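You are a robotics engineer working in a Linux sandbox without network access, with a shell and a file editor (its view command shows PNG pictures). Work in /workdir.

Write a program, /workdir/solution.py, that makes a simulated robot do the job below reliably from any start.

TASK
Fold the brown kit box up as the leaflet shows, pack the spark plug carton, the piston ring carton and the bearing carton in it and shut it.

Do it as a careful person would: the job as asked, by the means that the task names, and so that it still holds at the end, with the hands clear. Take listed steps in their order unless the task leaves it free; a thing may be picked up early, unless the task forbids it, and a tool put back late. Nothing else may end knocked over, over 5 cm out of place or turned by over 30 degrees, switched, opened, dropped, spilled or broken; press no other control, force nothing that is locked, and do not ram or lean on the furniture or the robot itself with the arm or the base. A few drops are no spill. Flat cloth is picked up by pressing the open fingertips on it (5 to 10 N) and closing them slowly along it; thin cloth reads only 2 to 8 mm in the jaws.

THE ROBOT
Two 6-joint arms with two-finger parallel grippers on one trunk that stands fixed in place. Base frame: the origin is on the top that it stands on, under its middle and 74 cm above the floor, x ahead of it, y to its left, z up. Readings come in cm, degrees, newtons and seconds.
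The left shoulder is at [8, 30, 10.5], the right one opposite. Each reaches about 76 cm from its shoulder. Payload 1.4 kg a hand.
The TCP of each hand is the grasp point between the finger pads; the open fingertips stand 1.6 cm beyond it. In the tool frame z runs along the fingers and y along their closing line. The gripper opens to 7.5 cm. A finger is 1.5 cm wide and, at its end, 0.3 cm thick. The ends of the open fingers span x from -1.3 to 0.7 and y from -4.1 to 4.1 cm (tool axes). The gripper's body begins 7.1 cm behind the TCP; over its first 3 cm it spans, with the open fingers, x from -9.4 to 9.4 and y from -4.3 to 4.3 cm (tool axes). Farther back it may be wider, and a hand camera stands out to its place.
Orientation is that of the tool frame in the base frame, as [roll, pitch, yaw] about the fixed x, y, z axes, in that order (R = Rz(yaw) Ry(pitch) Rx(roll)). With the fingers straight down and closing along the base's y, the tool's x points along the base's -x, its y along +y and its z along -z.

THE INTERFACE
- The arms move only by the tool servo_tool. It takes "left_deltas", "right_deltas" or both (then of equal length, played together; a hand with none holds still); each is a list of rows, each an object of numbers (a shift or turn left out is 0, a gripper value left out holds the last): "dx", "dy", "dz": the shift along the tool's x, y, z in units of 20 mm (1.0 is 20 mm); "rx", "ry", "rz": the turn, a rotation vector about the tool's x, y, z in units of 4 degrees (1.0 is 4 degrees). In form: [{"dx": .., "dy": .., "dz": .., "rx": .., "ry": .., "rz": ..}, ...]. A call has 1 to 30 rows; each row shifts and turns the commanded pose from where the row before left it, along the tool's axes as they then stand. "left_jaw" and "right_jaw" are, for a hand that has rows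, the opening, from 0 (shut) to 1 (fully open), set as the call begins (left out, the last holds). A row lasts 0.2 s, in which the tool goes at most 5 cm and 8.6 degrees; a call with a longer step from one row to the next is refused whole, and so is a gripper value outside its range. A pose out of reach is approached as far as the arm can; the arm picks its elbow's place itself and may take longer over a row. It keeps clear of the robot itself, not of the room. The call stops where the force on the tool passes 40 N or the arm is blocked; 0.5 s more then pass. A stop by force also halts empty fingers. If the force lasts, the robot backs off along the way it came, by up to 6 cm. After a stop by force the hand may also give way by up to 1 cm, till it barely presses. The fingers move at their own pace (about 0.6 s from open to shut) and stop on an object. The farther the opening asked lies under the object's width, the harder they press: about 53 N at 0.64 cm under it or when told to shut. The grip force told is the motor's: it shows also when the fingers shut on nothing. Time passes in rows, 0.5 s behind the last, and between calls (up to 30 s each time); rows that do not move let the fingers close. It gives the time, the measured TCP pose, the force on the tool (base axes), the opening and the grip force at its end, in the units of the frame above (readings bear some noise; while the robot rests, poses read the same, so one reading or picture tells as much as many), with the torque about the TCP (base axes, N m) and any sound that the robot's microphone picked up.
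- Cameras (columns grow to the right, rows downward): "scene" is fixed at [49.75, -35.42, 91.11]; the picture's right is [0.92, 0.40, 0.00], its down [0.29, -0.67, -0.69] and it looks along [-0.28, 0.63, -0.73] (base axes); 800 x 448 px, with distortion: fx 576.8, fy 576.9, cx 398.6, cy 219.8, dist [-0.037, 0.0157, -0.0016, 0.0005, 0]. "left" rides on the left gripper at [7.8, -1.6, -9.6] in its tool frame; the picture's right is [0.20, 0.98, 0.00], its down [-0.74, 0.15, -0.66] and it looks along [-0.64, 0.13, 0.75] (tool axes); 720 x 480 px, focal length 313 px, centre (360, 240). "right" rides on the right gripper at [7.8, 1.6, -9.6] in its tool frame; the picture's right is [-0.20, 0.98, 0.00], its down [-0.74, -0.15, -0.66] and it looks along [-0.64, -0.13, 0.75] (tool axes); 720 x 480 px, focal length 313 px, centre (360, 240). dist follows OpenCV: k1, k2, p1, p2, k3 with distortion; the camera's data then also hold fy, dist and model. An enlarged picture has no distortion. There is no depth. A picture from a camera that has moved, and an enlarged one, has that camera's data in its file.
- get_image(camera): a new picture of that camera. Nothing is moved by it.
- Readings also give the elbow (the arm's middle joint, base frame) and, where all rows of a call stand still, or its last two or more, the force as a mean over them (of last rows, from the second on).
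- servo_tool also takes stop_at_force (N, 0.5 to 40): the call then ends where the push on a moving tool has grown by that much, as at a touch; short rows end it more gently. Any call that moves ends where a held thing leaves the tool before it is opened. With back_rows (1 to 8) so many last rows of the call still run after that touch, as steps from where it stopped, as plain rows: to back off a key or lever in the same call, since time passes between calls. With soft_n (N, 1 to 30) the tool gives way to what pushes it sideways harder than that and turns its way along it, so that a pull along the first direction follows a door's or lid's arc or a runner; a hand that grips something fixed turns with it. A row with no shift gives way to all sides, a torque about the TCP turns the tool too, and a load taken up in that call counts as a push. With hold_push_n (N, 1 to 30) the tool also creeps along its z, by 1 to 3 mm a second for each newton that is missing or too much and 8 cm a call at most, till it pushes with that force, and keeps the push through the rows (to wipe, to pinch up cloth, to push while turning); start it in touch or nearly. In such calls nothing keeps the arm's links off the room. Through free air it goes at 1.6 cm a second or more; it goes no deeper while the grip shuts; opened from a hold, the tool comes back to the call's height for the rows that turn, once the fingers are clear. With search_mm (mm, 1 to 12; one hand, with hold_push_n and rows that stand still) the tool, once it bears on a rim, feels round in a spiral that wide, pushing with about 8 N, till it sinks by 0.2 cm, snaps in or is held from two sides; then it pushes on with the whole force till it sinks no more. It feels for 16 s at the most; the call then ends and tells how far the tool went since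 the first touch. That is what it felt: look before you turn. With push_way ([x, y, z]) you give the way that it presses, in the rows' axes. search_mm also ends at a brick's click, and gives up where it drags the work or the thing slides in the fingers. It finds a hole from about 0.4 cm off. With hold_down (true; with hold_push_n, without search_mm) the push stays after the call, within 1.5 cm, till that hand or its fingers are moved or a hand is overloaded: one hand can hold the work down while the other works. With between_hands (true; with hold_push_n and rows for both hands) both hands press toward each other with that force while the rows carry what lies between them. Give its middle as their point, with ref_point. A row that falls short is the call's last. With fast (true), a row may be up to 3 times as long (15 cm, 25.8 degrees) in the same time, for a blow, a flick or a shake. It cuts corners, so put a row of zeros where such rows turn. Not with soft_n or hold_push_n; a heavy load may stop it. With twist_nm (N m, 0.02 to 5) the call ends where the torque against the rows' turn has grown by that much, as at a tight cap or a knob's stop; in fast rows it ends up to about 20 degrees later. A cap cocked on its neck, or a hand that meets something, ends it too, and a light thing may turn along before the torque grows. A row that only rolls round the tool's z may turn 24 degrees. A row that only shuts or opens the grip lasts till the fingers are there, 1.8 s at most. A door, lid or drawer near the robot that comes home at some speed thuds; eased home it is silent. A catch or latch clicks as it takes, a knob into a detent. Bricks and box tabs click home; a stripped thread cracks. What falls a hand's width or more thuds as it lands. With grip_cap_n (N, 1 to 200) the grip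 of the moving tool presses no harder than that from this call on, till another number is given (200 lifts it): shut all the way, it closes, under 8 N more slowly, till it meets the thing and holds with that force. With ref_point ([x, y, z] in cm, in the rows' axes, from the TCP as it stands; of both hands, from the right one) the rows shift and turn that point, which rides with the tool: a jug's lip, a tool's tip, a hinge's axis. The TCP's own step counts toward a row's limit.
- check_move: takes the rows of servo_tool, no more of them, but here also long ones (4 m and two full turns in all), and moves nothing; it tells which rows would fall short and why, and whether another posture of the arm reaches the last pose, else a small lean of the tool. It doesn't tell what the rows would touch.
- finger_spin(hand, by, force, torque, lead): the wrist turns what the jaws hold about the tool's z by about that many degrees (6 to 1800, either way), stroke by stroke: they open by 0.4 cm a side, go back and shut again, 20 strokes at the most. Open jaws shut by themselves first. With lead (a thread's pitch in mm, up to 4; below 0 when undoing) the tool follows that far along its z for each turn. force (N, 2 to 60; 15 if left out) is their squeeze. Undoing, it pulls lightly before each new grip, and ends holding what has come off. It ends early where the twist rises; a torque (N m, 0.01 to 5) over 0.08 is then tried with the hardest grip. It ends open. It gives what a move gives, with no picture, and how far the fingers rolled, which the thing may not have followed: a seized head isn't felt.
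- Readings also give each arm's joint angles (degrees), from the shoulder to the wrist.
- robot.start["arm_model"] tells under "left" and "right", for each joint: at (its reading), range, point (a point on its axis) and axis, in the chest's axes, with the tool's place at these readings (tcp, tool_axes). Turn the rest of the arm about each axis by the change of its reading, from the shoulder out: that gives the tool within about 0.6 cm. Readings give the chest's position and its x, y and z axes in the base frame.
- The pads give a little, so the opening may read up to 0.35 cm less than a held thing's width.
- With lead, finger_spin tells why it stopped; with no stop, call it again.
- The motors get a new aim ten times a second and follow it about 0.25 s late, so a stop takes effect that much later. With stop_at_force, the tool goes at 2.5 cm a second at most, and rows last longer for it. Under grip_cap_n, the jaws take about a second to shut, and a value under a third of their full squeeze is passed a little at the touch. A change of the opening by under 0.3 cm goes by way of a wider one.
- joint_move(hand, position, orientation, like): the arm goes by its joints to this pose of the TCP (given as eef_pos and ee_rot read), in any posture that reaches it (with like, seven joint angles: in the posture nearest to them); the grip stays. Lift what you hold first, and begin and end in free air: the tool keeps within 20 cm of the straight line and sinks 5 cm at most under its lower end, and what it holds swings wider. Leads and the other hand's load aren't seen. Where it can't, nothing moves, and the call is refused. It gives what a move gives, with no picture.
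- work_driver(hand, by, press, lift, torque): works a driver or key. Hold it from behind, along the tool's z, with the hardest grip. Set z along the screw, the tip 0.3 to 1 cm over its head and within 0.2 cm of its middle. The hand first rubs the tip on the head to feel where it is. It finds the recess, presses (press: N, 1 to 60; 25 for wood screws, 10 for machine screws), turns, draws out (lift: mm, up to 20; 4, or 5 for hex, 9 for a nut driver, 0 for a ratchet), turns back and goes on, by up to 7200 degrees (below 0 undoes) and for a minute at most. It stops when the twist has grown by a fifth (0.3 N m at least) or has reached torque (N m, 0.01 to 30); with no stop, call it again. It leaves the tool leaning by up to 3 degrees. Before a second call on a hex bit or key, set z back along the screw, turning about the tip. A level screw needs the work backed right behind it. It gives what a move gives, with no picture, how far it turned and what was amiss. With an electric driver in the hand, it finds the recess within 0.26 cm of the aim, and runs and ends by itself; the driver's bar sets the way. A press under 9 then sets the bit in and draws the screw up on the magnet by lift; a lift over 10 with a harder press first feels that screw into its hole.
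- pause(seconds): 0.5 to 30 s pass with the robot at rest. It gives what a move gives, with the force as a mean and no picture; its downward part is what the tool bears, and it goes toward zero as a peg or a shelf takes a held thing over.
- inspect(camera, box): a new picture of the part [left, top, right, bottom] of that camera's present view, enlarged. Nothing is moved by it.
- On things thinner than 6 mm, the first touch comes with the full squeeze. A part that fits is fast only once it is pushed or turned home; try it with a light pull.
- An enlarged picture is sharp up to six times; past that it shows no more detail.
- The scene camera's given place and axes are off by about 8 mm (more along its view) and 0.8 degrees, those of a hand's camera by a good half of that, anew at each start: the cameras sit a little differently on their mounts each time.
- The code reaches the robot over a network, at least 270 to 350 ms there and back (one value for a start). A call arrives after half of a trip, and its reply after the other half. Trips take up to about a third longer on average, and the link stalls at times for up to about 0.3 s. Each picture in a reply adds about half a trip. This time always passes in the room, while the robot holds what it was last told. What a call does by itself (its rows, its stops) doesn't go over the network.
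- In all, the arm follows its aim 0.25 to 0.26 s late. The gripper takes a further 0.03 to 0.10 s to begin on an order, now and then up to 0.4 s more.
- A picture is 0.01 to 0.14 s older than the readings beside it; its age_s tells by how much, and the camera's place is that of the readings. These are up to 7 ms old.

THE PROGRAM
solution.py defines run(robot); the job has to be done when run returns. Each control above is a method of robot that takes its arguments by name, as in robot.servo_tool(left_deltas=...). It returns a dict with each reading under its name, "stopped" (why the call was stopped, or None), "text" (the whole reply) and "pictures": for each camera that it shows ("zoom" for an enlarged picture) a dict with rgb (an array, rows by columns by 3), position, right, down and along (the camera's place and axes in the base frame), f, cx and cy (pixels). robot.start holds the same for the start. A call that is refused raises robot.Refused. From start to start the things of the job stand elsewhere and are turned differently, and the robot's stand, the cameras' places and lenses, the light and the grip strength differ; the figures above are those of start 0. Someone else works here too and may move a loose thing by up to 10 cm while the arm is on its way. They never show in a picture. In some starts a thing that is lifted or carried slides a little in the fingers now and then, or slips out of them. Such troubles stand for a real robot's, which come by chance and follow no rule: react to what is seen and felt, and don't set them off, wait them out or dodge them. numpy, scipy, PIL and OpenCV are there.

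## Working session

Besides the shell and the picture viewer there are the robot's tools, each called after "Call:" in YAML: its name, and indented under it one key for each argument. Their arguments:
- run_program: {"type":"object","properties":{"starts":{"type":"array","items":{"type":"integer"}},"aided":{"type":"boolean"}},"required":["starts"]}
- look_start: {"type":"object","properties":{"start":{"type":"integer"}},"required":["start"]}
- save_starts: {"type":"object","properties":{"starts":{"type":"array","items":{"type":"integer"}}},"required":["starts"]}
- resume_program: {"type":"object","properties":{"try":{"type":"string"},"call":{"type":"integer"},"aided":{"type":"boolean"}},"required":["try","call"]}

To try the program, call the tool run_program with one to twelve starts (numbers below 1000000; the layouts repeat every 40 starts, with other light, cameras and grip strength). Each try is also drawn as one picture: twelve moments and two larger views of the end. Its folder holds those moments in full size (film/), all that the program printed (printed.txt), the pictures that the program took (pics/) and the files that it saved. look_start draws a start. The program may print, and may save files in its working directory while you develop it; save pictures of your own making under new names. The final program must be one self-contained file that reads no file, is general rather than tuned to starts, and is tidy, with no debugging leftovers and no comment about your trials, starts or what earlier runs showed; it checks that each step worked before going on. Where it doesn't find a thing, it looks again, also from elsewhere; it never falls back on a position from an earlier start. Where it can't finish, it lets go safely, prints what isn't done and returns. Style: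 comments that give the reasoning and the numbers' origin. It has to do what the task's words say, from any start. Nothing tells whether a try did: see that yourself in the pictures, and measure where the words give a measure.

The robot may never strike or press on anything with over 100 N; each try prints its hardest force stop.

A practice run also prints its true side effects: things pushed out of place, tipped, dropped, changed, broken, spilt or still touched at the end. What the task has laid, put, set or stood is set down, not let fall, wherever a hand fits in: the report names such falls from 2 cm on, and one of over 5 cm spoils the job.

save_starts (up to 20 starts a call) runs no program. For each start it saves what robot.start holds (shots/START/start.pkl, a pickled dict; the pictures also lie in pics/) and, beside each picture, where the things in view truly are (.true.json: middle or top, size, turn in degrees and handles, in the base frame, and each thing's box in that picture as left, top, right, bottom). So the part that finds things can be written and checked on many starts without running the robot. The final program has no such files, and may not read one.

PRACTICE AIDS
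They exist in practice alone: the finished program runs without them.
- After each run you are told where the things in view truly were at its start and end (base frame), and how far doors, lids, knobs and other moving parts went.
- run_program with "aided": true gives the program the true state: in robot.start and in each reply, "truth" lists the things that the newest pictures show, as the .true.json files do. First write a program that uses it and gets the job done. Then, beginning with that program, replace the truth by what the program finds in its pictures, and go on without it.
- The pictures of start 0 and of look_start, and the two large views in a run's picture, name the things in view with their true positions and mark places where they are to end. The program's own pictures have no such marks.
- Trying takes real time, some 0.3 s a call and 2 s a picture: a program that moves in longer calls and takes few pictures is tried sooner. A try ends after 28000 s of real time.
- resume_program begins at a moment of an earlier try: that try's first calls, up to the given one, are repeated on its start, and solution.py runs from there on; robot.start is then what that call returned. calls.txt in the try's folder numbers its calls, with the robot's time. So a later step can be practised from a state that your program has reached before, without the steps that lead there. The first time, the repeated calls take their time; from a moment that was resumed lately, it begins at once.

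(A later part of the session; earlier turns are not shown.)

View /workdir/v/a.png

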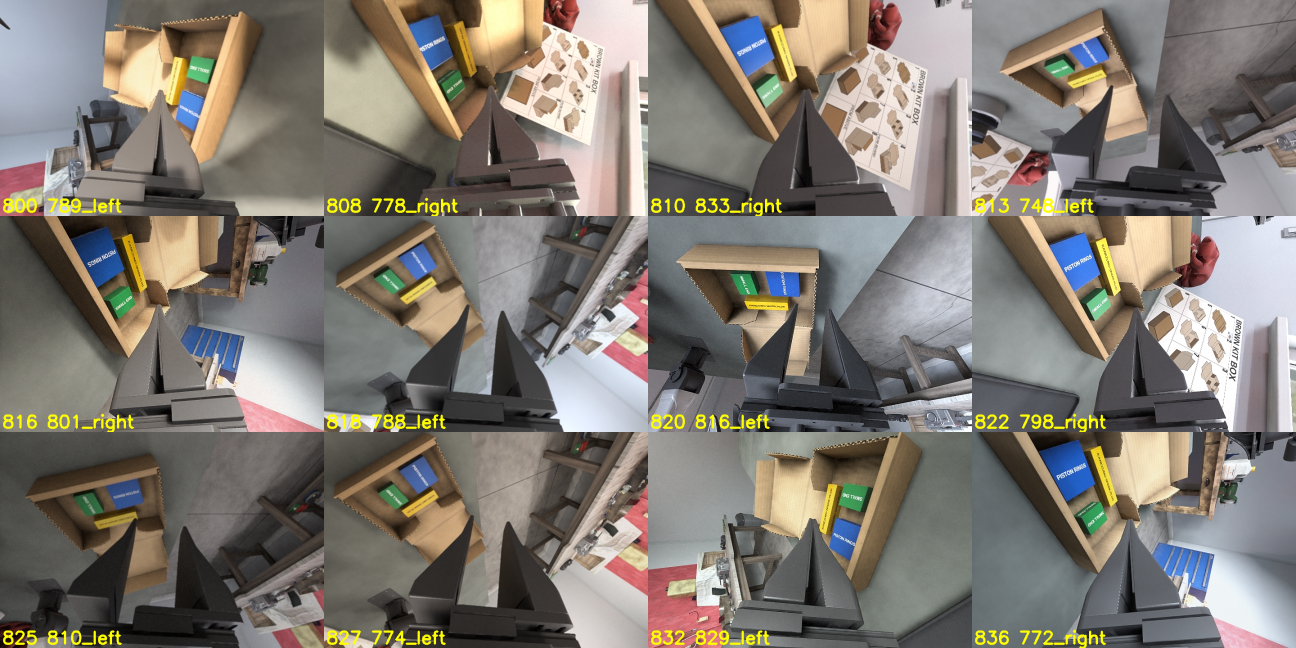

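View /workdir/v/b.png

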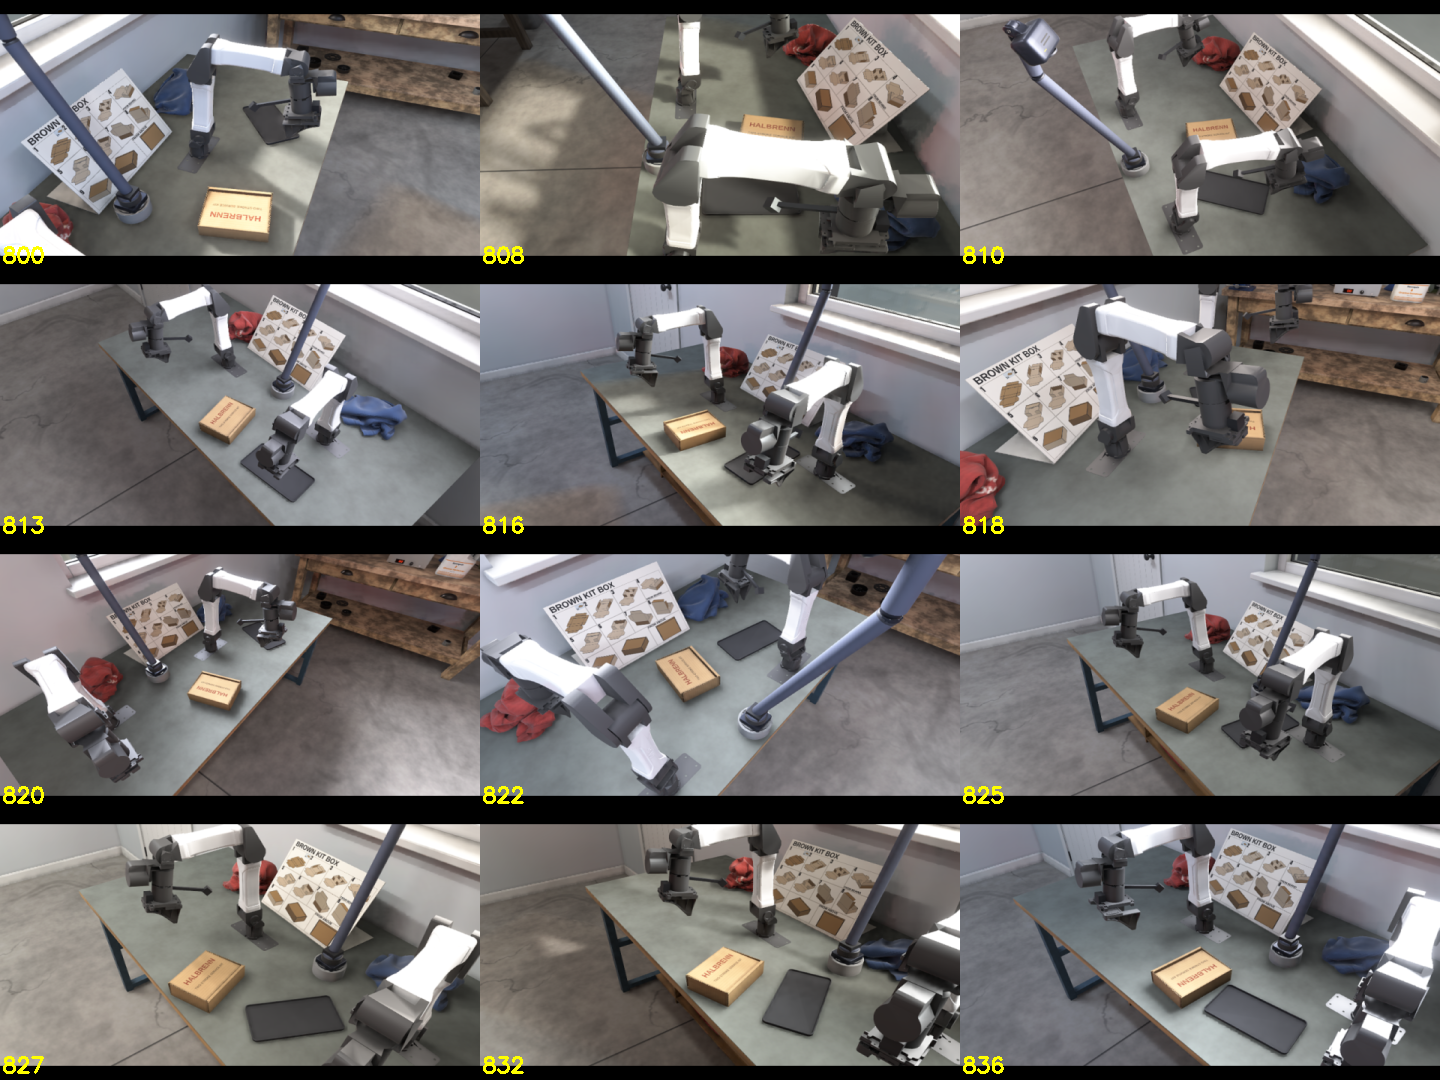

